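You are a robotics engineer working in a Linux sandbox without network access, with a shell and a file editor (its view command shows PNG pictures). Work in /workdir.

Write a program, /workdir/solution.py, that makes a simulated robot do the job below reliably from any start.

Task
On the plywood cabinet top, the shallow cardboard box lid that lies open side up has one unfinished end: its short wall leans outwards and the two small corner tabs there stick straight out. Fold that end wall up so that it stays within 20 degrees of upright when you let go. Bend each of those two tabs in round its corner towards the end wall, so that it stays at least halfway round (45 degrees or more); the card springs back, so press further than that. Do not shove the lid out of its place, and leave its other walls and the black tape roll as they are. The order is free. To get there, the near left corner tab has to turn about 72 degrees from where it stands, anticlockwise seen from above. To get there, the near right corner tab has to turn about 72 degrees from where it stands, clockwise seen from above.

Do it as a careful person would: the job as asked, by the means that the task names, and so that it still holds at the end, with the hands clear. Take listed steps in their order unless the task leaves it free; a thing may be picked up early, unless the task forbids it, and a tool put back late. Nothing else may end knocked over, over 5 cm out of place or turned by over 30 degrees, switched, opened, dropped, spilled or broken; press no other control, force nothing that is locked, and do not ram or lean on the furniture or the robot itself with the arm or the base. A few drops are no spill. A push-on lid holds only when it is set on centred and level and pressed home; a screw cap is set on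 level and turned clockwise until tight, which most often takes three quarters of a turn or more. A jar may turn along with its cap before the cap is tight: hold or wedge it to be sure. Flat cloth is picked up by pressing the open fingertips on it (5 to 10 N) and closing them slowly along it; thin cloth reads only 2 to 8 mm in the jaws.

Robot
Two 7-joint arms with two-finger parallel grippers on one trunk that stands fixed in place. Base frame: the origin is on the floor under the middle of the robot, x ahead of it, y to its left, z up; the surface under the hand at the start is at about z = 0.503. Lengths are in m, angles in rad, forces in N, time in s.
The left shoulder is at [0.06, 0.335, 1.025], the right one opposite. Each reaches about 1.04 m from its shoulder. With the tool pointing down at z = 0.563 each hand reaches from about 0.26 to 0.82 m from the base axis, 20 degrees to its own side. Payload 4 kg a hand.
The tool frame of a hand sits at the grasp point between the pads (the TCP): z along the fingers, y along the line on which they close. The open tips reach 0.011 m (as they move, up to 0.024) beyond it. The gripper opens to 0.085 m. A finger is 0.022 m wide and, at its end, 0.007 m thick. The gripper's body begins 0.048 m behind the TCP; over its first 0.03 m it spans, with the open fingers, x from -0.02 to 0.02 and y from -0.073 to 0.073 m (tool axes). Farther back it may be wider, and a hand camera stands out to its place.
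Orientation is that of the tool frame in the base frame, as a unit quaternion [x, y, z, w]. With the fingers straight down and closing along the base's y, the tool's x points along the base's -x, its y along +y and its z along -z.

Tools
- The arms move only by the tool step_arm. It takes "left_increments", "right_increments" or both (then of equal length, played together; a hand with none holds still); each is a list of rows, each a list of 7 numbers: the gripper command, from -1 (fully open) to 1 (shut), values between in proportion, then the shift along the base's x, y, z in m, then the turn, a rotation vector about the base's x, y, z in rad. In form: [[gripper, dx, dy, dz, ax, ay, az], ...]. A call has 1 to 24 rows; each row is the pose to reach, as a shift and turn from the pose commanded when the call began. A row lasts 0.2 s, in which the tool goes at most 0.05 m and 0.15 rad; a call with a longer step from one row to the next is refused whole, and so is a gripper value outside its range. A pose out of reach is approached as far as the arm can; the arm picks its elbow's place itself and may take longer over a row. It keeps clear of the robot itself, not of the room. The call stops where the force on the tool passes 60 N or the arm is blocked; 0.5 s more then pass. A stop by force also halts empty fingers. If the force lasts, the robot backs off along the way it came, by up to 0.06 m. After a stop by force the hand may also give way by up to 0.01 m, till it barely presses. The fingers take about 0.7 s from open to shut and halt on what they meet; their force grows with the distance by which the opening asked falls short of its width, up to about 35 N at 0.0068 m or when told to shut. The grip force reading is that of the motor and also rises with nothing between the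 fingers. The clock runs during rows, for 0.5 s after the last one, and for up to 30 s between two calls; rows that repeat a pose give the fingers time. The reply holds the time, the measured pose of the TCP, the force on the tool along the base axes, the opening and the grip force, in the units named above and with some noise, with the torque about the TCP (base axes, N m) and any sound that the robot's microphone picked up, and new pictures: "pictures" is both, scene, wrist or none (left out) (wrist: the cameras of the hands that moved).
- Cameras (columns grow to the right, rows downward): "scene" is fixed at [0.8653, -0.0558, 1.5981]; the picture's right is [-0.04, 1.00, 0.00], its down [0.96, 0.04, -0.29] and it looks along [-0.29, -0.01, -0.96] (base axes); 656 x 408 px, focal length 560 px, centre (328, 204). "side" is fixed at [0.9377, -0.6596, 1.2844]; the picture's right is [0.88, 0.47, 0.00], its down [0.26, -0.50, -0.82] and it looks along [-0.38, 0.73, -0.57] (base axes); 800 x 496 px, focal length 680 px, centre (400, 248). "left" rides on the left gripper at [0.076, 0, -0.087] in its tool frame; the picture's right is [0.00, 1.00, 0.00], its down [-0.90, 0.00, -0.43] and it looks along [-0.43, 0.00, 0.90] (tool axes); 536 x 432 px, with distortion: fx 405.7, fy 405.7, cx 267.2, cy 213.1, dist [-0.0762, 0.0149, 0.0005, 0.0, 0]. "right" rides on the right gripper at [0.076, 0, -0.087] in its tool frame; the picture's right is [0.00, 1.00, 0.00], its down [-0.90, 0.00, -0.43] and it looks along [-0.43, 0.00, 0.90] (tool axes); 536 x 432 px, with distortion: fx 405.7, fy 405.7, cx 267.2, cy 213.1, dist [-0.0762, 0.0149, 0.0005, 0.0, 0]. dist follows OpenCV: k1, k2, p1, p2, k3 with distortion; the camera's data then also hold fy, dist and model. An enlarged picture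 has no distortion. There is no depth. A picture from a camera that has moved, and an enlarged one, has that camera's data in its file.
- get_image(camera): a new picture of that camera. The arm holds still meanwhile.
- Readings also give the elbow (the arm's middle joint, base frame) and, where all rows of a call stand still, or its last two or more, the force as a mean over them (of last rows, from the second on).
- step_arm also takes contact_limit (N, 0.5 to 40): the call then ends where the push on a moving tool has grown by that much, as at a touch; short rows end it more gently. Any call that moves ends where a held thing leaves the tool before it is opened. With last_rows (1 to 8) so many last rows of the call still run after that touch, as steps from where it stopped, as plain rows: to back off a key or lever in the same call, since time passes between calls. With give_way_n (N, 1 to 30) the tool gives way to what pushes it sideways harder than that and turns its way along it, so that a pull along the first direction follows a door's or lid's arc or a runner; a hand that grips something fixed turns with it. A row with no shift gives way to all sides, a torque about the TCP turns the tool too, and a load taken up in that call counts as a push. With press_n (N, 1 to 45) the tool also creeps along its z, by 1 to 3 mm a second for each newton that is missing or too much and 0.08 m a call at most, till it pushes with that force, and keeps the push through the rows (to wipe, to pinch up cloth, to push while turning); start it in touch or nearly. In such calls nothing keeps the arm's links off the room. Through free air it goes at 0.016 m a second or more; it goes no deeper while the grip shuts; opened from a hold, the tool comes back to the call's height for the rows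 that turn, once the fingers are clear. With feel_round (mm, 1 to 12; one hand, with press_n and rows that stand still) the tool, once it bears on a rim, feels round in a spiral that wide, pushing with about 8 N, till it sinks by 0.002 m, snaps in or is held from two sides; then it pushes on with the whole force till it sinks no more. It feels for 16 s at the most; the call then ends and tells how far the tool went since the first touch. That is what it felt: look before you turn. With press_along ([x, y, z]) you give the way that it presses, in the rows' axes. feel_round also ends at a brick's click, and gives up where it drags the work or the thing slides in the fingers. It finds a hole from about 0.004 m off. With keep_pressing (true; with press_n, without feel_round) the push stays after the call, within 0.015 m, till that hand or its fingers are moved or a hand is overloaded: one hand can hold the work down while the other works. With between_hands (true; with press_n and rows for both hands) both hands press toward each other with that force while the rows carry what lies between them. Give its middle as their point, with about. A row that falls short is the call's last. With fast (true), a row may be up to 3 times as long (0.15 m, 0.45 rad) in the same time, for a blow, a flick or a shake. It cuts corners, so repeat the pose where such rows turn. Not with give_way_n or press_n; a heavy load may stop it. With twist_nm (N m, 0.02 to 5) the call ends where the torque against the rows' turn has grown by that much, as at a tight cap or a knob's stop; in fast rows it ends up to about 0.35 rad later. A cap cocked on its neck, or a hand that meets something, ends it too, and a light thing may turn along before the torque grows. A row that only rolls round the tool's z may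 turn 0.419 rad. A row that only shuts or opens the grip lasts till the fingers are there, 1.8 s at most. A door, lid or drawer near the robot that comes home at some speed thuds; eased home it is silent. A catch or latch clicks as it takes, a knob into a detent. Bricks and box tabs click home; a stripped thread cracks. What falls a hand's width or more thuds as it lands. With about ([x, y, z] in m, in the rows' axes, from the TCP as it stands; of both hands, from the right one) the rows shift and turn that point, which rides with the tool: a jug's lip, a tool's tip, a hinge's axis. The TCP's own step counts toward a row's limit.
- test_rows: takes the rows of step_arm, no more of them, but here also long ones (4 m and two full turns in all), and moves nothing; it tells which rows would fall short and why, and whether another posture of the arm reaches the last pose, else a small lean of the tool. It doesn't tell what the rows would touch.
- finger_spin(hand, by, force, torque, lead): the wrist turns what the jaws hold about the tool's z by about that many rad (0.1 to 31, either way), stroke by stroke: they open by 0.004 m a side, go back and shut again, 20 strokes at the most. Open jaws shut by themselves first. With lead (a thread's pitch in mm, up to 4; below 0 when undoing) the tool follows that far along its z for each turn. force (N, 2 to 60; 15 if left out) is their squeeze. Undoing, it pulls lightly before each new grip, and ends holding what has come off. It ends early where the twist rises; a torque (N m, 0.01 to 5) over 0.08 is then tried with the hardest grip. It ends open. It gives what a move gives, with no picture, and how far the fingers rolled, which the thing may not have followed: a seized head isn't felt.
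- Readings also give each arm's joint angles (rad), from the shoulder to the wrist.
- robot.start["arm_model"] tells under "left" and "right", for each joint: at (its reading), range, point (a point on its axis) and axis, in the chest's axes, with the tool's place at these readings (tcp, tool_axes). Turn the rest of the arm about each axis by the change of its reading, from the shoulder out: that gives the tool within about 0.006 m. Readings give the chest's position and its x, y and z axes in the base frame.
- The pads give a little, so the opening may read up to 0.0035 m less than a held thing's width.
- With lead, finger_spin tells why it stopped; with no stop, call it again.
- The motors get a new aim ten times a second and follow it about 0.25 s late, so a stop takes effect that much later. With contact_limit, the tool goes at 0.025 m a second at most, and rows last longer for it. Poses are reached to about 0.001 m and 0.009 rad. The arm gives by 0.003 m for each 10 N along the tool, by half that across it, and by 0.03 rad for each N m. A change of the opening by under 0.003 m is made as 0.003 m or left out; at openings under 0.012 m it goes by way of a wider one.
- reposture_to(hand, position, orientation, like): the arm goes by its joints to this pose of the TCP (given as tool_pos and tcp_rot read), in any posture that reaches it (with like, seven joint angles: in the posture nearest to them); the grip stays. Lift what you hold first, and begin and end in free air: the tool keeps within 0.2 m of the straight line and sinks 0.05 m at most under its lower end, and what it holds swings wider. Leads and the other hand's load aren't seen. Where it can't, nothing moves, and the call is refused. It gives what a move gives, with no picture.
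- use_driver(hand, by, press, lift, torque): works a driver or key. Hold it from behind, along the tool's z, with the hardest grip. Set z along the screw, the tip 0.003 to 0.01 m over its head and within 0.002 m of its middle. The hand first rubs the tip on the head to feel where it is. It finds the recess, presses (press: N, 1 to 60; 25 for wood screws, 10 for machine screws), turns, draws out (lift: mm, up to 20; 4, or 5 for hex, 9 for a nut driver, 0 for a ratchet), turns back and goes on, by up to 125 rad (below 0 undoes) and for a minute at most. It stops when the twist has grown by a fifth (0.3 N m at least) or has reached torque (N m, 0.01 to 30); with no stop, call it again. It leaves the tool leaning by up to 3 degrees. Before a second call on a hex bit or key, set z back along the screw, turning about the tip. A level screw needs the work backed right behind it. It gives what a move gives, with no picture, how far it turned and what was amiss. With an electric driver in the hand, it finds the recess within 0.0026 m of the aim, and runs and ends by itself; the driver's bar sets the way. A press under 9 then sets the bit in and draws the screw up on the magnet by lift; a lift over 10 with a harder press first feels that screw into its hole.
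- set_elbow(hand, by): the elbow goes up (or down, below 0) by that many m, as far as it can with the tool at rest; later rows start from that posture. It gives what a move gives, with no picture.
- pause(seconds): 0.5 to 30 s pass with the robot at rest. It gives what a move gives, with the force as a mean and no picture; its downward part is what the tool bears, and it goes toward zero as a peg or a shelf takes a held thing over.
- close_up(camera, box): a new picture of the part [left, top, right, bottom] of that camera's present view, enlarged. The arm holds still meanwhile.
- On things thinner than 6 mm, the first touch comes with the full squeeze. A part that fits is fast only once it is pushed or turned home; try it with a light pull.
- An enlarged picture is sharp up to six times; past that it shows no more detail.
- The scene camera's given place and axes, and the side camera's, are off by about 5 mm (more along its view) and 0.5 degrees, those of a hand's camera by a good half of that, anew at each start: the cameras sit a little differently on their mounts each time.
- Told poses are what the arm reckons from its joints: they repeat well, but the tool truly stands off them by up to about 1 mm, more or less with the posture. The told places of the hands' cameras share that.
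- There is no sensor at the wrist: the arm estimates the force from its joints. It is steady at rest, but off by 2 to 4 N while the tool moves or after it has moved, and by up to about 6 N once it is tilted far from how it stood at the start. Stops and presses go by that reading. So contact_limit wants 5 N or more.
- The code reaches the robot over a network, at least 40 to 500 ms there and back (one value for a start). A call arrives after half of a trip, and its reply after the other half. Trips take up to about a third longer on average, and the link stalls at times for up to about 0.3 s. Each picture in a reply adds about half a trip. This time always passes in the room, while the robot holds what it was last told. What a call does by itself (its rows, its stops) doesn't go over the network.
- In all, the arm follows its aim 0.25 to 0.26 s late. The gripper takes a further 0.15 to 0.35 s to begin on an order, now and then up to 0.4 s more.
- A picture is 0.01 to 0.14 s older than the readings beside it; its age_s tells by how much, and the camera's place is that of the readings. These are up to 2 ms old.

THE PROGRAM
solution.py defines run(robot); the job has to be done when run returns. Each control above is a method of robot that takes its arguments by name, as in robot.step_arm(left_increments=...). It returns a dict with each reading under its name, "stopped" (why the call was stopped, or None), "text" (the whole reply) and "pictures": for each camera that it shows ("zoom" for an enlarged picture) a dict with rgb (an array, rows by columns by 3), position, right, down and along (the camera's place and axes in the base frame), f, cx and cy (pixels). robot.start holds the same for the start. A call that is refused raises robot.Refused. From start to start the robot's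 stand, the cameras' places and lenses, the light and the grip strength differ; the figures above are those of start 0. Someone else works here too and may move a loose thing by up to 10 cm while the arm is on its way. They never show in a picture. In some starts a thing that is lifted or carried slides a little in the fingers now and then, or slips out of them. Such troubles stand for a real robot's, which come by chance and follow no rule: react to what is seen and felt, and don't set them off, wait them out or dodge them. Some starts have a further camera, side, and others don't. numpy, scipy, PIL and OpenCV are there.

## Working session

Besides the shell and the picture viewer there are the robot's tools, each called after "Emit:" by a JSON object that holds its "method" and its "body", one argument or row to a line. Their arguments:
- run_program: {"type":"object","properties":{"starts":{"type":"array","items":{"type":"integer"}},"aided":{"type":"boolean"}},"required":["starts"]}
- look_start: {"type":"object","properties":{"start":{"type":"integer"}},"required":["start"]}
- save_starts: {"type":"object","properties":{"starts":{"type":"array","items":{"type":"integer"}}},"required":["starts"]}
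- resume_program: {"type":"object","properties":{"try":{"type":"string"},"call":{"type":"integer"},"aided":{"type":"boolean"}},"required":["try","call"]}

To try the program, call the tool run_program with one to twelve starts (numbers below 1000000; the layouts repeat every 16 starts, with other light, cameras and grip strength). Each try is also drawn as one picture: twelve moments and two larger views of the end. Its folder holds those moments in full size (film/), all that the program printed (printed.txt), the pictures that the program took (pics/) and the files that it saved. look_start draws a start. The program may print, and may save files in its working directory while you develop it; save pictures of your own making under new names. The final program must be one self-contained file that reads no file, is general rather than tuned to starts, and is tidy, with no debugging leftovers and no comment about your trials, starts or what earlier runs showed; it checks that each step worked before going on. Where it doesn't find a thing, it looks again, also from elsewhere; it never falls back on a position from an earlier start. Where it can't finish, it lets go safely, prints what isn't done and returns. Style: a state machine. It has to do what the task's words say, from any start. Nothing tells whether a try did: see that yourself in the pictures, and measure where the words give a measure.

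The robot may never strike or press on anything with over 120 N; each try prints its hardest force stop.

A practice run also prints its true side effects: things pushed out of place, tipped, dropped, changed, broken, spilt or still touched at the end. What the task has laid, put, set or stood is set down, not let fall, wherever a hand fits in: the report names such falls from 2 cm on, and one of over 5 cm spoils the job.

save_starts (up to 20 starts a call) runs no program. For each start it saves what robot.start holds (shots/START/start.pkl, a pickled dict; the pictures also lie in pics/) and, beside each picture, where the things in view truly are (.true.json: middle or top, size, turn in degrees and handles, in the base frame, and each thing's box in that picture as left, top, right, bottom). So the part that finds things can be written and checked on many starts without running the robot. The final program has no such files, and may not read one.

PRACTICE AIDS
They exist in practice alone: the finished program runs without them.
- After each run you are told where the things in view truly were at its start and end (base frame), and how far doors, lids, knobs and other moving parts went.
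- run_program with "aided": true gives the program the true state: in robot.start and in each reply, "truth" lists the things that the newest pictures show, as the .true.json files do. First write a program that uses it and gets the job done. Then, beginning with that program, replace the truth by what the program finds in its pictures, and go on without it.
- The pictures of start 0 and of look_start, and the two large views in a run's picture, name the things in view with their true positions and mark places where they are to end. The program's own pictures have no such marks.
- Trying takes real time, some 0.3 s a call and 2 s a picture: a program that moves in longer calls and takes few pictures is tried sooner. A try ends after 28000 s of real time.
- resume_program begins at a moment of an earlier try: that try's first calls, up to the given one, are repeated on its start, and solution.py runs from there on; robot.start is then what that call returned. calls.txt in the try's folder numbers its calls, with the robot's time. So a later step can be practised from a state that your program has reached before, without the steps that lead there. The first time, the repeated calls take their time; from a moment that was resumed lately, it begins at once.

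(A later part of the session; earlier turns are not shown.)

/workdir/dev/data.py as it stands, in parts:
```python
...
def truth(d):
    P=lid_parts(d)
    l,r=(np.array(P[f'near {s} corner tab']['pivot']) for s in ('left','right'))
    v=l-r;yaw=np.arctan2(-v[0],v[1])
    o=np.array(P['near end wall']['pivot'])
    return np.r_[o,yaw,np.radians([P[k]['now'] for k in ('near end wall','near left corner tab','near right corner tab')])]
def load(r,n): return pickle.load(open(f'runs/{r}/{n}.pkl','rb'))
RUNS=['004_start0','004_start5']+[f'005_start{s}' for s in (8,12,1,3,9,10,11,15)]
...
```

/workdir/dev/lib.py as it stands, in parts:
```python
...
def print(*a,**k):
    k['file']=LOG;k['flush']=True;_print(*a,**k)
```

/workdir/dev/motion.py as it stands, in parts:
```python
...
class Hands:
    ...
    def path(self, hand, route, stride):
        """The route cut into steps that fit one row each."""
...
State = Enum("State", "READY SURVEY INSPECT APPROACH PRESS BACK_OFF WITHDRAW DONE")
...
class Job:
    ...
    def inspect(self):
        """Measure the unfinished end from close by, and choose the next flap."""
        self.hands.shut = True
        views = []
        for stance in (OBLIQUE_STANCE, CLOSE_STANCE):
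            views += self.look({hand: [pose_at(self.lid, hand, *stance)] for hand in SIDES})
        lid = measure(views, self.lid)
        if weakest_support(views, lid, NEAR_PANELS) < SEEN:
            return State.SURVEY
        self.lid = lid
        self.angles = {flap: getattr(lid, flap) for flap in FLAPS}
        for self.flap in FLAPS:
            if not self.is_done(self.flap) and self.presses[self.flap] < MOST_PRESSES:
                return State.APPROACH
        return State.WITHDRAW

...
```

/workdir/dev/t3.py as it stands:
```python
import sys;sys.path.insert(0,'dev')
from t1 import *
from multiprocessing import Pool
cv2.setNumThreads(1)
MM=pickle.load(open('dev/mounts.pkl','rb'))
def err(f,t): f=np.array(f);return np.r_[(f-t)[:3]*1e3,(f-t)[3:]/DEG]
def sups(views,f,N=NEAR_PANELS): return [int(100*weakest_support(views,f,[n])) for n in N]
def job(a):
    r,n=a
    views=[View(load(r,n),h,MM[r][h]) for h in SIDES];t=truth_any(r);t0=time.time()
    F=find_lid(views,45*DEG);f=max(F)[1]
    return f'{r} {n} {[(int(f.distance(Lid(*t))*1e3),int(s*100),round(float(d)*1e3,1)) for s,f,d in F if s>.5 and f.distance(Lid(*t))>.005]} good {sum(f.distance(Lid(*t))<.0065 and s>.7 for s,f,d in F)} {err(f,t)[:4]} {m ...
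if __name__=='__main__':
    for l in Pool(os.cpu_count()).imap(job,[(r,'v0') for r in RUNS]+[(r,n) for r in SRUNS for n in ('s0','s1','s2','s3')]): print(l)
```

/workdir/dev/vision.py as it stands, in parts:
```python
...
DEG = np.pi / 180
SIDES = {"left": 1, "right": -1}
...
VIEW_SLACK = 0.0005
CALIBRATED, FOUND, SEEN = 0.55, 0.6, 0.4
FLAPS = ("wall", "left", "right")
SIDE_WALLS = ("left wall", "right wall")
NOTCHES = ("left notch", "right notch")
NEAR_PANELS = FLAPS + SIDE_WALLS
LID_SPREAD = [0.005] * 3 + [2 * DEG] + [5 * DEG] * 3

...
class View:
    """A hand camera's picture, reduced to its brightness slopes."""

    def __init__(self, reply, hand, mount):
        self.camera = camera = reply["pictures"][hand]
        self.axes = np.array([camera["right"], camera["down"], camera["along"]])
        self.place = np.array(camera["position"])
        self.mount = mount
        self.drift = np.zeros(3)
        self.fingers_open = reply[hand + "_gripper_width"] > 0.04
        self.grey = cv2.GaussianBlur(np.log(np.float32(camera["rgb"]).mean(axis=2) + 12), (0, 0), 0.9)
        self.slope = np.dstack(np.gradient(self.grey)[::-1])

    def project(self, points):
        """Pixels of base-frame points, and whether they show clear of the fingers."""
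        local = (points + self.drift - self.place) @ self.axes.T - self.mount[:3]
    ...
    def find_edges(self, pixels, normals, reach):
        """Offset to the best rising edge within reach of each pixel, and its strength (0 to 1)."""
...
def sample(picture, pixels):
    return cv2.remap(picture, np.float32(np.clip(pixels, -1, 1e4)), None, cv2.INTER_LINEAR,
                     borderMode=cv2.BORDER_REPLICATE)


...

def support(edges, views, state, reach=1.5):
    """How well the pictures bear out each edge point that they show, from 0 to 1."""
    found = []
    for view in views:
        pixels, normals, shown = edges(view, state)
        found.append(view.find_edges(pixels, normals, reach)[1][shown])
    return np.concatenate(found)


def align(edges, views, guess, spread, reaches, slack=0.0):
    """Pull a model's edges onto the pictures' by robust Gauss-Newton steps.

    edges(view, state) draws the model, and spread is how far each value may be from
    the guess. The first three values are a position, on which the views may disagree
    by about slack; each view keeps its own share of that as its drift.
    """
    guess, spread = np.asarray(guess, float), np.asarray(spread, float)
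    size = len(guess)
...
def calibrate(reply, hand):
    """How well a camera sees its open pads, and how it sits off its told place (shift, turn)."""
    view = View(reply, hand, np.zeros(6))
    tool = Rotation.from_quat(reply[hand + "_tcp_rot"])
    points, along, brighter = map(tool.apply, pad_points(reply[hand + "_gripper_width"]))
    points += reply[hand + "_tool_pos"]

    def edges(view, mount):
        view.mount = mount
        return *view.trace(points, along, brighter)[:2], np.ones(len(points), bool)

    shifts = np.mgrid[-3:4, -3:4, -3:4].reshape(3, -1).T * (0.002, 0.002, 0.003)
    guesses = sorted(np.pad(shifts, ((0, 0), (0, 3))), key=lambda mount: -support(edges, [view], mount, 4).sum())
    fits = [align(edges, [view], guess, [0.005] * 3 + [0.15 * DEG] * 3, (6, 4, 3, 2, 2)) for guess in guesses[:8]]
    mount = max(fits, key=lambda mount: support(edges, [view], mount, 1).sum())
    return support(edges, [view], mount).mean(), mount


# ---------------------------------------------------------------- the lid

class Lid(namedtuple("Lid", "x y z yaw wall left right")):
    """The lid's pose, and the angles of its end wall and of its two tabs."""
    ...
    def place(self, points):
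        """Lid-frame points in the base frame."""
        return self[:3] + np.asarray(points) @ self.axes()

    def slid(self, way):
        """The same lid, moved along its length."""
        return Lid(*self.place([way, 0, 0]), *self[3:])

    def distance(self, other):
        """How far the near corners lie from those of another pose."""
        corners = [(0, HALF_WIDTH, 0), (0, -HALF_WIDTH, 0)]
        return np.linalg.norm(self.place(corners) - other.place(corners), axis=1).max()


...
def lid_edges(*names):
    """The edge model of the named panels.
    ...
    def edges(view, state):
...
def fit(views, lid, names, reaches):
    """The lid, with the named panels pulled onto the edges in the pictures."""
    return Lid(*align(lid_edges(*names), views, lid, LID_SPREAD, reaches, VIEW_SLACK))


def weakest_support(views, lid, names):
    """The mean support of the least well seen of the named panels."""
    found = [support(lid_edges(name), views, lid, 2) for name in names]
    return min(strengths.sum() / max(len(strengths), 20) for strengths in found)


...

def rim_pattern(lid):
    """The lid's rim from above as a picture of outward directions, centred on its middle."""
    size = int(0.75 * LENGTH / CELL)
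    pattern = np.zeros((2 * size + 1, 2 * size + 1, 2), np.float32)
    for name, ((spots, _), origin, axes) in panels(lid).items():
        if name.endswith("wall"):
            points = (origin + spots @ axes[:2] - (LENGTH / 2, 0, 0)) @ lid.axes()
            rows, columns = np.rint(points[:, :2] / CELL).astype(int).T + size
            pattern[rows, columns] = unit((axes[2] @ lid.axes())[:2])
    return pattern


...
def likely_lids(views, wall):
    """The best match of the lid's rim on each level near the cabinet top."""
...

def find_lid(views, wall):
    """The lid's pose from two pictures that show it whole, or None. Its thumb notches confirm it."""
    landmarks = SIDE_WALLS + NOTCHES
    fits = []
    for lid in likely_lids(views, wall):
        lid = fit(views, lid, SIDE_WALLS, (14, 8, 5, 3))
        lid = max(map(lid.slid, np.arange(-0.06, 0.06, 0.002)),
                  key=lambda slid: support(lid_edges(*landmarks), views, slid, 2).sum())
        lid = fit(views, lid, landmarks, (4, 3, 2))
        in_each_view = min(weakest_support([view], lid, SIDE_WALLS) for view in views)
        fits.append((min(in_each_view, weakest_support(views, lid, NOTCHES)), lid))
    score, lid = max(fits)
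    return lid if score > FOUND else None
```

Emit:
{"method": "run_program", "body": {
  "starts": [3,11,12,14],
  "aided": true
}}

```text
start 3: the program ran to its end; ended at 230 s after 71 calls; force stops 0; side effects: none; picture: runs/008_start3/film.png
truly, at the start (base frame, m): near end wall middle [0.796, -0.01, 0.741], turned to 42.1 degrees (shut 90.0, open 0.0); near left corner tab middle [0.786, 0.105, 0.744], turned to 3.0 degrees (shut 92.0, open 0.0); near right corner tab middle [0.8, -0.126, 0.744], turned to 3.0 degrees (shut 92.0, open 0.0); left side wall middle [0.573, 0.459, 0.737], turned to -8.5 degrees (shut 90.0, open 0.0); left side wall middle [0.572, 0.455, 0.73], turned to -0.0 degrees (shut 90.0, open 0.0); left side wall middle [0.574, 0.458, 0.732], turned to -0.0 degrees (shut 90.0, open 0.0); left side wall middle [0.569, 0.458, 0.728], turned to -0.0 degrees (shut 90.0, open 0.0); near left corner tab middle [0.407, 0.447, 0.737], turned to 0.0 degrees (shut 92.0, open 0.0); near left corner tab middle [0.408, 0.444, 0.732], turned to -0.0 degrees (shut 92.0, open 0.0); far left corner tab middle [0.734, 0.476, 0.746], turned to -46.0 degrees (shut 92.0, open 0.0); far left corner tab middle [0.738, 0.47, 0.73], turned to -0.0 degrees (shut 92.0, open 0.0); far left corner tab middle [0.739, 0.476, 0.732], turned to -0.0 degrees (shut 92.0, open 0.0); near left corner tab middle [0.876, 0.256, 0.745], turned to 89.2 degrees (shut 92.0, open 0.0); wooden turn catch middle [0.387, 0.172, 0.647], turned to -0.0 degrees (shut 0.0, open 90.0); near right corner tab middle [0.886, 0.262, 0.749], turned to 89.2 degrees (shut 92.0, open 0.0); vent fan rotor middle [0.72, -0.019, 0.671], turned to 0.0 degrees (shut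 0.0, open 360.0)
truly, at the end (base frame, m): near end wall middle [0.81, -0.009, 0.745], turned to 89.4 degrees (shut 90.0, open 0.0); near left corner tab middle [0.801, 0.094, 0.745], turned to 85.7 degrees (shut 92.0, open 0.0); near right corner tab middle [0.813, -0.112, 0.745], turned to 88.9 degrees (shut 92.0, open 0.0); left side wall middle [0.573, 0.459, 0.737], turned to -8.5 degrees (shut 90.0, open 0.0); left side wall middle [0.572, 0.455, 0.73], turned to -0.0 degrees (shut 90.0, open 0.0); left side wall middle [0.574, 0.458, 0.732], turned to -0.0 degrees (shut 90.0, open 0.0); near left corner tab middle [0.407, 0.447, 0.737], turned to 0.0 degrees (shut 92.0, open 0.0); near left corner tab middle [0.408, 0.444, 0.732], turned to -0.0 degrees (shut 92.0, open 0.0); wooden turn catch middle [0.387, 0.172, 0.647], turned to -0.0 degrees (shut 0.0, open 90.0); far left corner tab middle [0.734, 0.476, 0.746], turned to -46.0 degrees (shut 92.0, open 0.0)
truly, parts that move: near end wall turns from 90 (shut) to 0 (open) degrees: 42.1 at the start, 42.1 to 89.4 on the way, 89.4 at the end; near left corner tab turns from 92 (shut) to 0 (open) degrees: 3 at the start, 3 to 3 on the way, 3 at the end; near right corner tab turns from 92 (shut) to 0 (open) degrees: 3 at the start, 3 to 3 on the way, 3 at the end; left side wall turns from 90 (shut) to 0 (open) degrees: -8.5 at the start, -8.5 to -8.5 on the way, -8.5 at the end; left side wall turns from 90 (shut) to 0 (open) degrees: -0 at the start, -0 to -0 on the way, -0 at the end; left side wall turns from 90 (shut) to 0 (open) degrees: -0 at the start, -0 to -0 on the way, -0 at the end; left side wall turns from 90 (shut) to 0 (open) degrees: -0 at the start, -0 to -0 on the way, -0 at the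 end; near left corner tab turns from 92 (shut) to 0 (open) degrees: 0 at the start, 0 to 0 on the way, 0 at the end

start 11: the program ran to its end; ended at 234 s after 72 calls; force stops 0; side effects: none; picture: runs/008_start11/film.png
truly, at the start (base frame, m): near end wall middle [0.75, -0.088, 0.727], turned to 42.1 degrees (shut 90.0, open 0.0); near left corner tab middle [0.745, 0.028, 0.731], turned to 3.0 degrees (shut 92.0, open 0.0); near right corner tab middle [0.749, -0.203, 0.731], turned to 3.0 degrees (shut 92.0, open 0.0); left side wall middle [0.546, 0.39, 0.723], turned to -8.5 degrees (shut 90.0, open 0.0); left side wall middle [0.545, 0.386, 0.716], turned to -0.0 degrees (shut 90.0, open 0.0); left side wall middle [0.547, 0.39, 0.718], turned to -0.0 degrees (shut 90.0, open 0.0); left side wall middle [0.542, 0.39, 0.714], turned to -0.0 degrees (shut 90.0, open 0.0); wooden turn catch middle [0.349, 0.111, 0.633], turned to -0.0 degrees (shut 0.0, open 90.0); far left corner tab middle [0.708, 0.401, 0.732], turned to -46.0 degrees (shut 92.0, open 0.0); near left corner tab middle [0.841, 0.175, 0.731], turned to 89.2 degrees (shut 92.0, open 0.0); near right corner tab middle [0.851, 0.18, 0.736], turned to 89.2 degrees (shut 92.0, open 0.0); far left corner tab middle [0.711, 0.394, 0.716], turned to -0.0 degrees (shut 92.0, open 0.0); far left corner tab middle [0.713, 0.401, 0.718], turned to -0.0 degrees (shut 92.0, open 0.0); vent fan rotor middle [0.673, -0.093, 0.657], turned to 0.0 degrees (shut 0.0, open 360.0)
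truly, at the end (base frame, m): near end wall middle [0.763, -0.087, 0.731], turned to 89.0 degrees (shut 90.0, open 0.0); near left corner tab middle [0.758, 0.015, 0.731], turned to 86.1 degrees (shut 92.0, open 0.0); near right corner tab middle [0.762, -0.19, 0.731], turned to 88.3 degrees (shut 92.0, open 0.0); left side wall middle [0.546, 0.39, 0.723], turned to -8.5 degrees (shut 90.0, open 0.0); left side wall middle [0.547, 0.39, 0.718], turned to -0.0 degrees (shut 90.0, open 0.0); left side wall middle [0.545, 0.386, 0.716], turned to -0.0 degrees (shut 90.0, open 0.0); near left corner tab middle [0.379, 0.385, 0.723], turned to 0.0 degrees (shut 92.0, open 0.0); near left corner tab middle [0.38, 0.382, 0.718], turned to -0.0 degrees (shut 92.0, open 0.0); far left corner tab middle [0.711, 0.394, 0.716], turned to -0.0 degrees (shut 92.0, open 0.0); vent fan rotor middle [0.673, -0.093, 0.657], turned to 0.0 degrees (shut 0.0, open 360.0); near left corner tab middle [0.841, 0.175, 0.731], turned to 89.2 degrees (shut 92.0, open 0.0); near right corner tab middle [0.851, 0.18, 0.736], turned to 89.2 degrees (shut 92.0, open 0.0)
truly, parts that move: near end wall turns from 90 (shut) to 0 (open) degrees: 42.1 at the start, 42.1 to 89 on the way, 89 at the end; near left corner tab turns from 92 (shut) to 0 (open) degrees: 3 at the start, 3 to 3 on the way, 3 at the end; near right corner tab turns from 92 (shut) to 0 (open) degrees: 3 at the start, 3 to 3 on the way, 3 at the end; left side wall turns from 90 (shut) to 0 (open) degrees: -8.5 at the start, -8.5 to -8.5 on the way, -8.5 at the end; left side wall turns from 90 (shut) to 0 (open) degrees: -0 at the start, -0 to -0 on the way, -0 at the end; left side wall turns from 90 (shut) to 0 (open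) degrees: -0 at the start, -0 to -0 on the way, -0 at the end; left side wall turns from 90 (shut) to 0 (open) degrees: -0 at the start, -0 to -0 on the way, -0 at the end; wooden turn catch turns from 0 (shut) to 90 (open) degrees: -0 at the start, -0 to -0 on the way, -0 at the end

start 12: the program ran to its end; ended at 237 s after 71 calls; force stops 0; side effects: none; picture: runs/008_start12/film.png
truly, at the start (base frame, m): near end wall middle [0.805, 0.036, 0.724], turned to 42.1 degrees (shut 90.0, open 0.0); near left corner tab middle [0.79, 0.151, 0.728], turned to 3.0 degrees (shut 92.0, open 0.0); near right corner tab middle [0.813, -0.079, 0.728], turned to 3.0 degrees (shut 92.0, open 0.0); left side wall middle [0.562, 0.496, 0.721], turned to -8.5 degrees (shut 90.0, open 0.0); left side wall middle [0.562, 0.492, 0.713], turned to -0.0 degrees (shut 90.0, open 0.0); left side wall middle [0.564, 0.495, 0.715], turned to -0.0 degrees (shut 90.0, open 0.0); left side wall middle [0.559, 0.495, 0.711], turned to -0.0 degrees (shut 90.0, open 0.0); far left corner tab middle [0.723, 0.52, 0.73], turned to -46.0 degrees (shut 92.0, open 0.0); far left corner tab middle [0.727, 0.513, 0.713], turned to -0.0 degrees (shut 92.0, open 0.0); far left corner tab middle [0.728, 0.52, 0.715], turned to -0.0 degrees (shut 92.0, open 0.0); near left corner tab middle [0.874, 0.305, 0.728], turned to 89.2 degrees (shut 92.0, open 0.0); near right corner tab middle [0.884, 0.311, 0.733], turned to 89.2 degrees (shut 92.0, open 0.0); left side wall middle [0.858, 0.466, 0.728], turned to 82.4 degrees (shut 90.0, open 0.0); right side wall middle [0.865, 0.464, 0.731], turned to 89.5 degrees (shut 90.0, open 0.0); flat tray blank middle [0.546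, 0.623, 0.718], turned 97.0 degrees; vent fan rotor middle [0.729, 0.024, 0.655], turned to 0.0 degrees (shut 0.0, open 360.0)
truly, at the end (base frame, m): near end wall middle [0.819, 0.038, 0.729], turned to 88.1 degrees (shut 90.0, open 0.0); near left corner tab middle [0.807, 0.141, 0.728], turned to 85.9 degrees (shut 92.0, open 0.0); near right corner tab middle [0.826, -0.064, 0.728], turned to 85.9 degrees (shut 92.0, open 0.0); left side wall middle [0.562, 0.496, 0.721], turned to -8.5 degrees (shut 90.0, open 0.0); left side wall middle [0.562, 0.492, 0.713], turned to -0.0 degrees (shut 90.0, open 0.0); left side wall middle [0.564, 0.495, 0.715], turned to -0.0 degrees (shut 90.0, open 0.0)
truly, parts that move: near end wall turns from 90 (shut) to 0 (open) degrees: 42.1 at the start, 42.1 to 88.1 on the way, 88.1 at the end; near left corner tab turns from 92 (shut) to 0 (open) degrees: 3 at the start, 3 to 3 on the way, 3 at the end; near right corner tab turns from 92 (shut) to 0 (open) degrees: 3 at the start, 3 to 3 on the way, 3 at the end; left side wall turns from 90 (shut) to 0 (open) degrees: -8.5 at the start, -8.5 to -8.5 on the way, -8.5 at the end; left side wall turns from 90 (shut) to 0 (open) degrees: -0 at the start, -0 to -0 on the way, -0 at the end; left side wall turns from 90 (shut) to 0 (open) degrees: -0 at the start, -0 to -0 on the way, -0 at the end; left side wall turns from 90 (shut) to 0 (open) degrees: -0 at the start, -0 to -0 on the way, -0 at the end; far left corner tab turns from 92 (shut) to 0 (open) degrees: -46 at the start, -46 to -46 on the way, -46 at the end

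start 14: the program ran to its end; ended at 216 s after 70 calls; force stops 0; side effects: none; picture: runs/008_start14/film.png
truly, at the start (base frame, m): near end wall middle [0.777, -0.044, 0.734], turned to 42.1 degrees (shut 90.0, open 0.0); near left corner tab middle [0.765, 0.071, 0.738], turned to 3.0 degrees (shut 92.0, open 0.0); near right corner tab middle [0.783, -0.159, 0.738], turned to 3.0 degrees (shut 92.0, open 0.0); left side wall middle [0.543, 0.42, 0.731], turned to -8.5 degrees (shut 90.0, open 0.0); left side wall middle [0.543, 0.416, 0.723], turned to -0.0 degrees (shut 90.0, open 0.0); left side wall middle [0.544, 0.419, 0.725], turned to -0.0 degrees (shut 90.0, open 0.0); wooden turn catch middle [0.365, 0.129, 0.641], turned to -0.0 degrees (shut 0.0, open 90.0); near left corner tab middle [0.377, 0.404, 0.73], turned to 0.0 degrees (shut 92.0, open 0.0); near left corner tab middle [0.379, 0.402, 0.725], turned to -0.0 degrees (shut 92.0, open 0.0); far left corner tab middle [0.704, 0.441, 0.74], turned to -46.0 degrees (shut 92.0, open 0.0); near left corner tab middle [0.851, 0.224, 0.738], turned to 89.2 degrees (shut 92.0, open 0.0); far left corner tab middle [0.708, 0.434, 0.723], turned to -0.0 degrees (shut 92.0, open 0.0); vent fan rotor middle [0.701, -0.054, 0.665], turned to 0.0 degrees (shut 0.0, open 360.0); far left corner tab middle [0.709, 0.441, 0.725], turned to -0.0 degrees (shut 92.0, open 0.0); near right corner tab middle [0.861, 0.23, 0.743], turned to 89.2 degrees (shut 92.0, open 0.0); left side wall middle [0.838, 0.385, 0.738], turned to 82.4 degrees (shut 90.0, open 0.0)
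truly, at the end (base frame, m): near end wall middle [0.791, -0.042, 0.739], turned to 89.4 degrees (shut 90.0, open 0.0); near left corner tab middle [0.78, 0.06, 0.739], turned to 86.0 degrees (shut 92.0, open 0.0); near right corner tab middle [0.796, -0.145, 0.739], turned to 89.5 degrees (shut 92.0, open 0.0); left side wall middle [0.543, 0.42, 0.731], turned to -8.5 degrees (shut 90.0, open 0.0); left side wall middle [0.544, 0.419, 0.725], turned to -0.0 degrees (shut 90.0, open 0.0); left side wall middle [0.543, 0.416, 0.723], turned to -0.0 degrees (shut 90.0, open 0.0); near left corner tab middle [0.377, 0.404, 0.73], turned to 0.0 degrees (shut 92.0, open 0.0); near left corner tab middle [0.379, 0.402, 0.725], turned to -0.0 degrees (shut 92.0, open 0.0); far left corner tab middle [0.708, 0.434, 0.723], turned to -0.0 degrees (shut 92.0, open 0.0); near left corner tab middle [0.851, 0.224, 0.738], turned to 89.2 degrees (shut 92.0, open 0.0); vent fan rotor middle [0.701, -0.054, 0.665], turned to 0.0 degrees (shut 0.0, open 360.0); near right corner tab middle [0.861, 0.23, 0.743], turned to 89.2 degrees (shut 92.0, open 0.0); wooden turn catch middle [0.365, 0.129, 0.641], turned to -0.0 degrees (shut 0.0, open 90.0)
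truly, parts that move: near end wall turns from 90 (shut) to 0 (open) degrees: 42.1 at the start, 42.1 to 89.4 on the way, 89.4 at the end; near left corner tab turns from 92 (shut) to 0 (open) degrees: 3 at the start, 3 to 3 on the way, 3 at the end; near right corner tab turns from 92 (shut) to 0 (open) degrees: 3 at the start, 3 to 3 on the way, 3 at the end; left side wall turns from 90 (shut) to 0 (open) degrees: -8.5 at the start, -8.5 to -8.5 on the way, -8.5 at the end; left side wall turns from 90 (shut) to 0 (open) degrees: -0 at the start, -0 to -0 on the way, -0 at the end; left side wall turns from 90 (shut) to 0 (open) degrees: -0 at the start, -0 to -0 on the way, -0 at the end; wooden turn catch turns from 0 (shut) to 90 (open) degrees: -0 at the start, -0 to -0 on the way, -0 at the end; near left corner tab turns from 92 (shut) to 0 (open) degrees: 0 at the start, 0 to 0 on the way, 0 at the end
```

```bash
cd /workdir; grep -h -c thud runs/008*/log.txt; grep -h -B3 -A1 thud runs/008_start3/log.txt | cut -c1-120; cat >> dev/data.py <<'E'
def inspect_sets(pattern='runs/00[78]_*'):
    out=[]
    for d in sorted(glob.glob(pattern)):
        N=sorted(os.path.basename(f)[:-4] for f in glob.glob(d+'/*_inspect.pkl'))
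        out+=[(os.path.basename(d),tuple(N[i:i+2])) for i in range(0,len(N),2)]
    return out
def mounts(r):
    f=f'runs/{r}/mounts.pkl'
    return pickle.load(open(f,'rb')) if os.path.exists(f) else pickle.load(open('dev/mounts.pkl','rb'))[r]
E
cat > dev/t4.py <<'E'
import sys;sys.path.insert(0,'dev')
from t3 import *
rows=[]
for r,N in inspect_sets('runs/008_start12'):
    t=Lid(*truth(load(r,N[0])));row=[];print(np.array(t[4:])/DEG)
    for n,h,s in ((N[0],'left',1),(N[0],'right',1),(N[1],'left',1),(N[1],'right',-1),(N[0],'left',-1),(N[0],'right',-1)):
        v=View(load(r,n),h,mounts(r)[h]);p=t.place([-0.012,s*0.105,0.015]);c=v.project(p)[0];k=np.linalg.norm(p-v.place)/405/0.075*300
        row.append(cv2.warpAffine(v.camera['rgb'],np.array([[k,0,150-k*c[0]],[0,k,120-k*c[1]]]),(300,240),flags=cv2.INTER_CUBIC))
    rows.append(np.hstack(row))
cv2.imwrite('dev/t.png',np.vstack(rows[1:])[...,::-1])
E
python dev/t4.py
```

```text
1
1
2
1
   move 51.6 09_approach (array([809., -10., 728.]), [60.1, 3.0, 3.0, 82.4, 82.4]) [1.9, -0.3, 1.8] [-0.7, -2.2, 0.0]
approach -> PRESS wall [809.   -9.6 729.3   3.3  22.    2.9   2.9] [0.98, 0.94] cpu 0.1
   move 58.2   [2.1, -0.3, 1.8] [-1.2, -1.7, -0.8]
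   move 62.3   [2.0, -0.4, 1.9] [-0.2, -2.3, -1.0] heard: thud
   move 63.5   [2.0, -0.2, 1.9] [0.1, -2.2, -0.1]
[42.1  3.   3. ]
[60.1  3.   3. ]
[89.4  3.   3. ]
[88.8 45.7 49.6]
[88.8 47.3 49.6]
[88.1 60.  59.6]
[88.1 85.9 85.9]
```

View /workdir/dev/t.png

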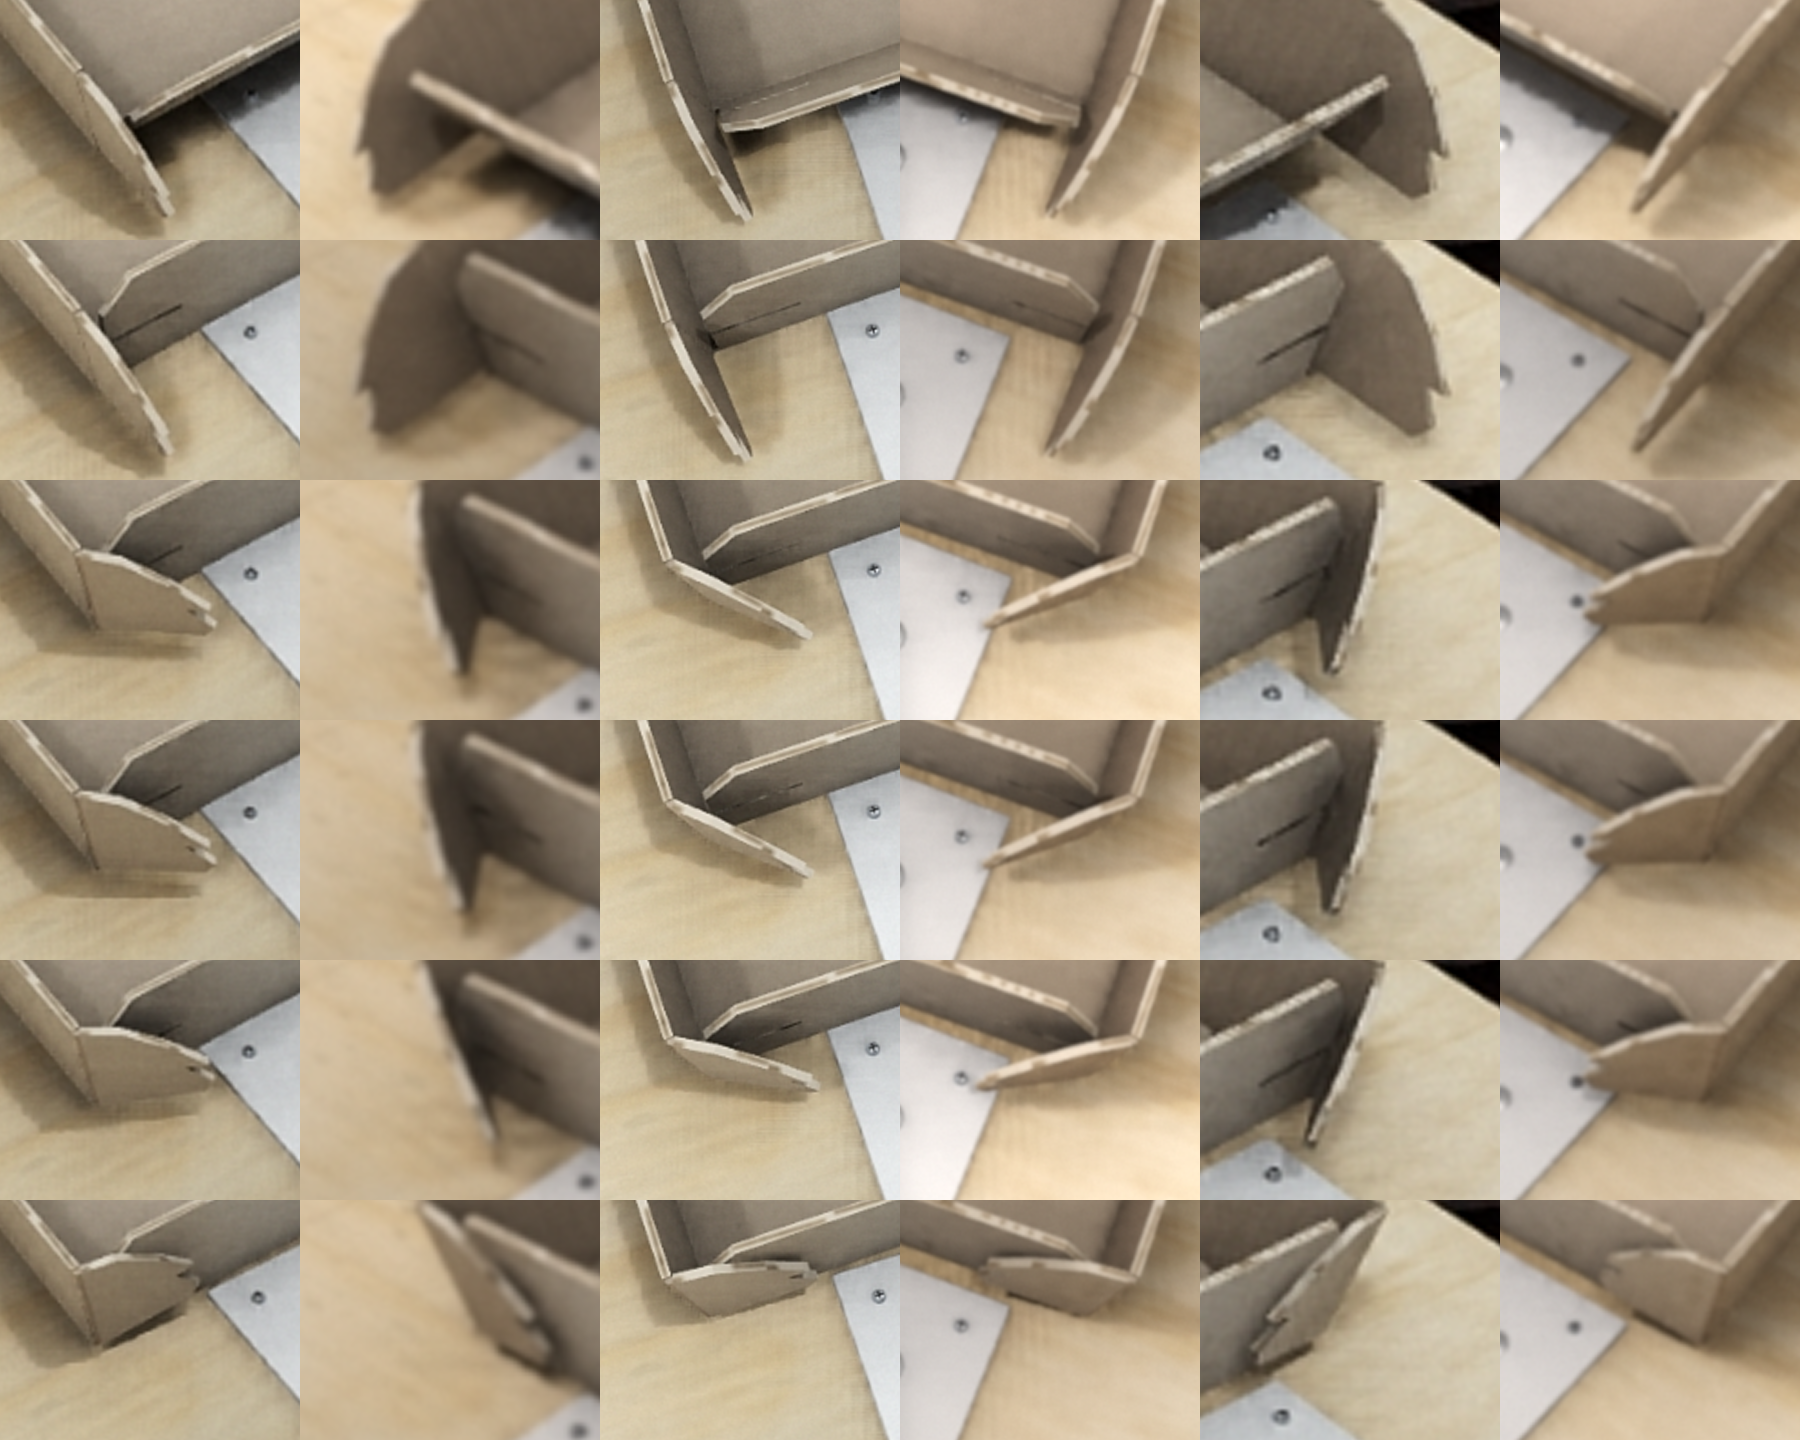

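```bash
cd /workdir && cat > dev/t10.py <<'E'
import sys;sys.path.insert(0,'dev')
from t3 import *
SETS=inspect_sets()+[(r,('v1','v3')) for r in RUNS]
def bright(v,px,n,o): return sample(v.grey,(px+(o[:,None]+1.5)*n)[None])[0]
def job(a):
    r,N=a
    views=[View(load(r,n),h,mounts(r)[h]) for n in N for h in SIDES];t=Lid(*truth(load(r,N[0])))
    f=Lid(*align(lid_edges(*NEAR_PANELS),views,t,[.003]*3+[1*DEG]+[.1*DEG]*3,(6,4,3,2,2),0.0005))
    lev=[]
    for v in views:
        px,n,ok=lid_edges(*SIDE_WALLS)(v,f);o,s=v.find_edges(px,n,2);lev.append((np.median(bright(v,px,n,o)[ok]),np.median(v.grey[:240])))
    D={}
    for sl in (-24,-18,-12,-9,-6,-1.5,1.5,6,9,12,18):
        for flap in FLAPS:
            for a in (np.arange(15,130,3) if flap=='wall' else np.arange(-20,101,4)):
                L=[]
                for i,v in enumerate(views):
                    px,n,ok=lid_edges(flap)(v,f.slid(sl*1e-3)._replace(**{flap:a*DEG}));o,s=v.find_edges(px,n,3)
                    b=bright(v,px,n,o)
                    L.append(np.c_[s,b-lev[i][0],b-lev[i][1],np.arange(len(s))%(len(s)//2),0*s+i,o][ok])
                D[sl,flap,a]=np.float32(np.concatenate(L))
    return r,N,t,D
if __name__=='__main__':
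    pickle.dump(Pool(2).map(job,SETS),open('/tmp/land.pkl','wb'))
E
cat > dev/t11.py <<'E'
import sys;sys.path.insert(0,'dev')
from t3 import *
A=pickle.load(open('/tmp/land.pkl','rb'))
def g(x,lo,hi): return np.clip((x-lo)/(hi-lo),0,1)
VAR={'sum':lambda x:x[:,0].sum(),
 'pen':lambda x:(x[:,0]-.5).sum(),
 'rim .4 .15':lambda x:(x[:,0]*g(x[:,1],-.4,-.15)-.3).sum(),
 'rim .6 .3':lambda x:(x[:,0]*g(x[:,1],-.6,-.3)-.3).sum(),
 'rim .3 0':lambda x:(x[:,0]*g(x[:,1],-.3,0)-.2).sum(),
 'med .4 .15':lambda x:(x[:,0]*g(x[:,2],-.4,-.15)-.3).sum(),
 'med .4 .15 nopen':lambda x:(x[:,0]*g(x[:,2],-.4,-.15)).sum(),
 'med .4 .15 mean':lambda x:(x[:,0]*g(x[:,2],-.4,-.15)).sum()/(len(x)+10)*100,
 'med .5 .25':lambda x:(x[:,0]*g(x[:,2],-.5,-.25)-.3).sum(),
 'med .3 0':lambda x:(x[:,0]*g(x[:,2],-.3,0)-.2).sum()}
for name,F in VAR.items():
    M=[]
    for r,N,t,D in A:
        S={k:F(x) for k,x in D.items()};m=[]
        for flap in FLAPS:
            ta=getattr(t,flap)/DEG
            T=[(abs(a-ta)<8,s) for (sl,fl,a),s in S.items() if fl==flap and abs(sl)<2 and not 8<=abs(a-ta)<14]
            m.append(max(s for k,s in T if k)-max(s for k,s in T if not k))
        tot={sl:sum(max(s for (q,fl,a),s in S.items() if q==sl and fl==flap) for flap in FLAPS) for sl in {k[0] for k in S}}
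        m.append(max(s for k,s in tot.items() if abs(k)<2)-max(s for k,s in tot.items() if abs(k)>2));M.append(m)
    M=np.array(M);print(f'{name:18}',M.min(0),np.percentile(M,15,axis=0),np.median(M,0),[(np.array(A[i][2][4:])/DEG).astype(int).tolist() for i in M.argmin(0)])
E
export OMP_NUM_THREADS=1 OPENBLAS_NUM_THREADS=1; time python dev/t10.py; python dev/t11.py
```

```text
sum                [ -3.7   2.4   9.8 -36.5] [ 7.5 12.1 23.9 -8.4] [220.7  20.1  36.8  40.9] [[42, 3, 3], [88, 86, 59], [89, 85, 88], [68, 3, 3]]
pen                [-2.7  2.4  9.8 -1.5] [ 8.5 12.1 23.9 31.2] [138.1  20.1  36.8  47. ] [[42, 3, 3], [88, 86, 59], [89, 85, 88], [68, 3, 3]]
rim .4 .15         [23.5  2.1  6.7 16.5] [32.4 29.9 38.9 26.7] [187.1  38.5  49.6  40.2] [[42, 3, 3], [88, 86, 59], [89, 85, 88], [68, 3, 3]]
rim .6 .3          [15.   2.8  7.5  4.7] [21.9 30.3 43.5 14.9] [180.5  37.   52.5  49.9] [[42, 3, 3], [88, 86, 59], [89, 85, 88], [42, 3, 3]]
rim .3 0           [38.8 -0.6  2.  14. ] [47.4 25.2 31.9 29.7] [196.   33.5  41.6  52.2] [[42, 3, 3], [88, 86, 59], [89, 86, 89], [88, 58, 59]]
med .4 .15         [21.   1.6  7.6 10. ] [26.6 32.8 39.8 20.6] [183.9  39.5  52.   44.7] [[42, 3, 3], [88, 86, 59], [89, 85, 88], [42, 3, 3]]
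med .4 .15 nopen   [ 20.4   1.6   7.6 -19.1] [26.  32.8 39.8 -6.1] [237.9  40.   54.4  43.8] [[42, 3, 3], [88, 86, 59], [89, 85, 88], [42, 3, 3]]
med .4 .15 mean    [11.6  1.3  6.4 30.9] [14.9 27.8 37.7 38.6] [39.8 33.4 44.  52.5] [[42, 3, 3], [88, 86, 59], [89, 85, 88], [88, 59, 59]]
med .5 .25         [15.8  1.1  7.8  6.5] [23.2 32.5 41.6 15.4] [180.8  38.9  53.3  49.5] [[42, 3, 3], [88, 86, 59], [89, 85, 88], [42, 3, 3]]
med .3 0           [32.6 -1.   5.3 13.8] [43.9 27.7 33.4 34.3] [190.9  35.1  46.9  43.3] [[42, 3, 3], [88, 86, 59], [89, 85, 88], [68, 3, 3]]
real	0m55.439s
user	1m37.465s
sys	0m1.142s
```

```bash
cd /workdir && python - <<'E'
s=open('dev/vision.py').read()
a=s.index('def support(');b=s.index('def align(')
s=s[:a]+s[b:]
s=s.replace('''        self.slope = np.dstack(np.gradient(self.grey)[::-1])
''','''        self.slope = np.dstack(np.gradient(self.grey)[::-1])
        usual = np.median(self.grey[:len(self.grey) // 2])
        self.lit = np.clip((self.grey - usual + 0.4) / 0.25, 0, 1)
''').replace('reduced to its brightness slopes."""','reduced to its brightness slopes and its well-lit parts."""')
a=s.index('    shifts = np.mgrid');b=s.index('# ---------------------------------------------------------------- the lid')
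s=s[:a]+'''    def score(mount, reach):
        return view.find_edges(*edges(view, mount)[:2], reach)[1].mean()

    shifts = np.mgrid[-3:4, -3:4, -3:4].reshape(3, -1).T * (0.002, 0.002, 0.003)
    guesses = sorted(np.pad(shifts, ((0, 0), (0, 3))), key=lambda mount: -score(mount, 4))
    fits = [align(edges, [view], guess, MOUNT_SPREAD, (6, 4, 3, 2, 2)) for guess in guesses[:8]]
    best = max(fits, key=lambda mount: score(mount, 1))
    return score(best, 1.5), best


'''+s[b:]
s=s.replace("LID_SPREAD = [","MOUNT_SPREAD = [0.005] * 3 + [0.15 * DEG] * 3\nLID_SPREAD = [")
a=s.index('def weakest_support');b=s.index('def rim_pattern')
s=s[:a]+'''def support(views, lid, *names, reach=2):
    """The share of the named panels' rims that shows as a bright edge; shadows' edges are dark."""
    found = []
    for view in views:
        pixels, normals, shown = lid_edges(*names)(view, lid)
        offsets, strength = view.find_edges(pixels, normals, reach)
        lit = sample(view.lit, [pixels + (offsets[:, None] + 1.5) * normals])[0]
        found += list((strength * lit)[shown])
    return sum(found) / (len(found) + 10)


def best_angle(views, lid, flap):
    """The best support that the pictures give the end wall or a tab, and the angle that has it."""
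    angles = np.arange(15, 130, 3) * DEG if flap == "wall" else np.arange(-20, 101, 4) * DEG
    return max((support(views, lid._replace(**{flap: angle}), flap, reach=3), angle) for angle in angles)


def measure(views, lid):
    """The lid near a known pose, with the angles of its flaps found afresh; None if it isn't there."""
    lid = fit(views, lid, SIDE_WALLS, (20, 12, 8, 5, 3))
    options = []
    for slid in map(lid.slid, np.arange(-0.009, 0.010, 0.003)):
        scores, angles = zip(*(best_angle(views, slid, flap) for flap in FLAPS))
        options.append((sum(scores), Lid(*slid[:4], *angles)))
    lid = fit(views, max(options)[1], FLAPS + SIDE_WALLS, (5, 4, 3, 2, 2))
    return lid if all(support(views, lid, name) > SEEN for name in FLAPS + SIDE_WALLS) else None


def lies_still(views, lid):
    """Whether the walls still show where they were measured."""
    now = fit(views, lid, ("wall", *SIDE_WALLS), (10, 6, 4, 2))
    return now.distance(lid) < 0.005 and min(support(views, now, "wall"), support(views, now, *SIDE_WALLS)) > SEEN


'''+s[b:]
a=s.index('def find_lid')
s=s[:a]+'''def find_lid(views, wall):
    """The lid's pose from two pictures that show it whole, or None. Its thumb notches confirm it."""
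    fits = []
    for lid in likely_lids(views, wall):
        lid = fit(views, lid, SIDE_WALLS, (14, 8, 5, 3))
        lid = max(map(lid.slid, np.arange(-0.06, 0.06, 0.002)), key=lambda slid: support(views, slid, *NOTCHES))
        lid = fit(views, lid, SIDE_WALLS + NOTCHES, (4, 3, 2))
        scores = [support(views, lid, name) for name in NOTCHES]
        scores += [support([view], lid, name) for view in views for name in SIDE_WALLS]
        fits.append((min(scores), lid))
    score, lid = max(fits)
    return lid if score > SEEN else None
'''
s=s.replace("CALIBRATED, FOUND, SEEN = 0.55, 0.6, 0.4","CALIBRATED, SEEN = 0.55, 0.4").replace("NEAR_PANELS = FLAPS + SIDE_WALLS\n","")
open('dev/vision.py','w').write(s)
s=open('dev/motion.py').read()
s=s.replace('''        lid = measure(views, self.lid)
        if weakest_support(views, lid, NEAR_PANELS) < SEEN:
            return State.SURVEY
        self.lid = lid
        self.angles = {flap: getattr(lid, flap) for flap in FLAPS}
''','''        self.lid = measure(views, self.lid)
        if not self.lid:
            return State.SURVEY
        self.angles = {flap: getattr(self.lid, flap) for flap in FLAPS}
''')
open('dev/motion.py','w').write(s)
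E
cat > dev/u.py <<'E'
import sys,time,os;sys.path.insert(0,'dev')
os.environ['OMP_NUM_THREADS']=os.environ['OPENBLAS_NUM_THREADS']='1'
from data import *
import vision as V
from vision import *
from multiprocessing import Pool
cv2.setNumThreads(1)
np.set_printoptions(precision=1,suppress=True,linewidth=150)
def err(f,t): f=np.array(f);t=np.array(t);return np.r_[(f-t)[:3]*1e3,(f-t)[3:]/DEG]
def sups(views,f,N=FLAPS+SIDE_WALLS): return [int(100*support(views,f,n)) for n in N]
def vs(r,N): return [View(load(r,n),h,mounts(r)[h]) for n in N for h in SIDES]
def draw(view,edges,state,k=2):
    im=cv2.resize(view.camera['rgb'],None,fx=k,fy=k,interpolation=cv2.INTER_CUBIC)
    px,n,ok=edges(view,state);o,s=view.find_edges(px,n,2);s=s*sample(view.lit,[px+(o[:,None]+1.5)*n])[0]
    for p,q in zip(px[ok],s[ok]): cv2.circle(im,tuple(np.round(((p+.5)*k-.5)*16).astype(int).tolist()),20,(0,255,0) if q>.4 else (255,0,0),-1,cv2.LINE_AA,4)
    return im
E
cat > dev/t9.py <<'E'
from u import *
V.SEEN=-1
def job(a):
    r,N=a;rng=np.random.default_rng(sum(map(ord,r+N[0])))
    views=vs(r,N);t=truth(load(r,N[0]));G=[];B=[]
    for k in range(2):
        f=measure(views,Lid(*(t+np.r_[rng.uniform(-1,1,4)*[.006,.003,.004,.6*DEG],0,0,0])));G.append(np.r_[t[4:]/DEG,err(f,t),sups(views,f)])
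    for k in range(4):
        d=np.r_[rng.uniform(.014,.04)*(-1)**k,0,0,0,0,0,0] if k<3 else np.r_[rng.uniform(-.04,.04,2),0,rng.uniform(-.1,.1),0,0,0]
        f=measure(views,Lid(*(t+d)));B.append(np.r_[t[4:]/DEG,err(f,t),sups(views,f)])
    return G,B
if __name__=='__main__':
    R=Pool(2).map(job,inspect_sets()+[(r,('v1','v3')) for r in RUNS])
    G=np.concatenate([g for g,b in R]);B=np.concatenate([b for g,b in R])
    print('good mean',G[:,3:].mean(0),'\nsd',G[:,3:].std(0),'\nmax',abs(G[:,3:10]).max(0),'min sup',G[:,10:].min(0))
    print(G[np.argsort(G[:,10:].min(1))[:24:2]])
    B=B[abs(B[:,3:6]).max(1)>3];print(len(B));print(B[np.argsort(-B[:,10:].min(1))[:12]])
E
time python dev/t9.py
```

```text
good mean [-0.2  0.2  0.2  0.   0.2 -0.2 -0.3 82.7 60.6 71.2 88.5 87.7] 
sd [ 0.5  0.5  0.9  0.1  0.3  0.6  2.  12.5  8.1 12.6  0.7  1.2] 
max [ 1.7  0.8  2.3  0.3  0.8  3.8 10.5] min sup [58. 37. 30. 87. 84.]
[[ 89.4  85.7  88.9   0.4   0.1   0.2   0.2   0.2  -0.2   0.5  92.   44.   30.   88.   88. ]
 [ 89.4  86.   89.5  -0.    0.4   2.3   0.1  -0.2  -0.8  -3.7  92.   40.   36.   89.   88. ]
 [ 88.1  85.9  85.9   0.3   0.5   0.2  -0.   -0.1  -0.9  -0.4  89.   37.   37.   88.   85. ]
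 [ 88.1  85.9  85.9   0.2   0.5   0.2  -0.    0.   -0.6  -0.   89.   38.   37.   88.   85. ]
 [ 89.4  86.5  89.1   0.1   0.    0.1   0.1  -0.4  -0.9  -7.8  91.   39.   43.   89.   88. ]
 [ 89.4  86.   89.5  -0.    0.4   2.3   0.1  -0.2  -0.7 -10.5  92.   40.   41.   89.   88. ]
 [ 88.7  59.8  59.5   0.4   0.2  -0.7  -0.2   0.1  -0.2   0.1  90.   53.   68.   88.   88. ]
 [ 88.3  58.9  59.   -0.6   0.2  -0.9  -0.2   0.1  -0.2   0.2  90.   54.   70.   88.   89. ]
 [ 42.1   3.    3.   -0.3   0.5   0.1   0.3   0.1  -0.1   0.   58.   61.   70.   89.   85. ]
 [ 42.1   3.    3.   -0.4   0.4   0.4  -0.2   0.3   0.1   0.1  59.   60.   72.   89.   88. ]
 [ 88.1  59.5  59.7   0.3  -0.5   0.    0.1   0.2   0.    0.4  92.   66.   60.   88.   89. ]
 [ 42.1   3.    3.   -0.5  -0.    1.3   0.1  -0.1   0.2   0.2  67.   60.   73.   87.   88. ]]
181
[[ 88.8  44.9  45.1  -3.8  -0.6  -0.2  -0.    5.3   6.    6.2  91.   49.   61.   89.   88. ]
 [ 42.1   3.    3.    5.9   0.2  -0.6  -0.1  -8.4 -21.9 -17.7  45.   37.   43.   86.   89. ]
 [ 42.1   3.    3.    6.1   1.1   2.1   0.   -9.5 -20.8  -3.8  39.   38.   36.   88.   88. ]
 [ 88.7  59.4  59.8  -7.8   0.8   0.2   0.1  13.4  10.9  15.3  92.   34.   38.   86.   87. ]
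 [ 88.1  59.5  59.7  -3.1  -0.7   0.2   0.1   5.8   4.8   7.   92.   34.   47.   89.   89. ]
 [ 60.1   3.    3.    4.8   0.8   0.6  -0.2  -7.4 -20.2  -2.1  89.   33.   45.   89.   89. ]
 [ 88.3  58.9  59.   -5.1   0.4  -0.8  -0.2   7.9   8.3   9.   90.   33.   43.   86.   87. ]
 [ 89.4   3.    3.   -8.1  -0.7   0.3  -0.   12.6  22.2   0.2  91.   32.   43.   89.   89. ]
 [ 42.1   3.    3.  -28.3   2.7   0.7   0.2  41.2  99.1 100.2  62.   32.   33.   83.   82. ]
 [ 42.1   3.    3.  -28.6  -1.7   2.1   0.   41.2 100.8  99.   62.   32.   30.   81.   81. ]
 [ 89.4   3.    3.   -5.8   0.9   0.3   0.1  11.2  21.4  33.3  91.   31.   30.   89.   88. ]
 [ 88.7  59.8  59.5  -8.2   0.6  -0.7  -0.2  15.4  16.7  17.9  90.   30.   30.   84.   86. ]]
real	3m48.131s
user	6m29.886s
sys	0m0.394s
```

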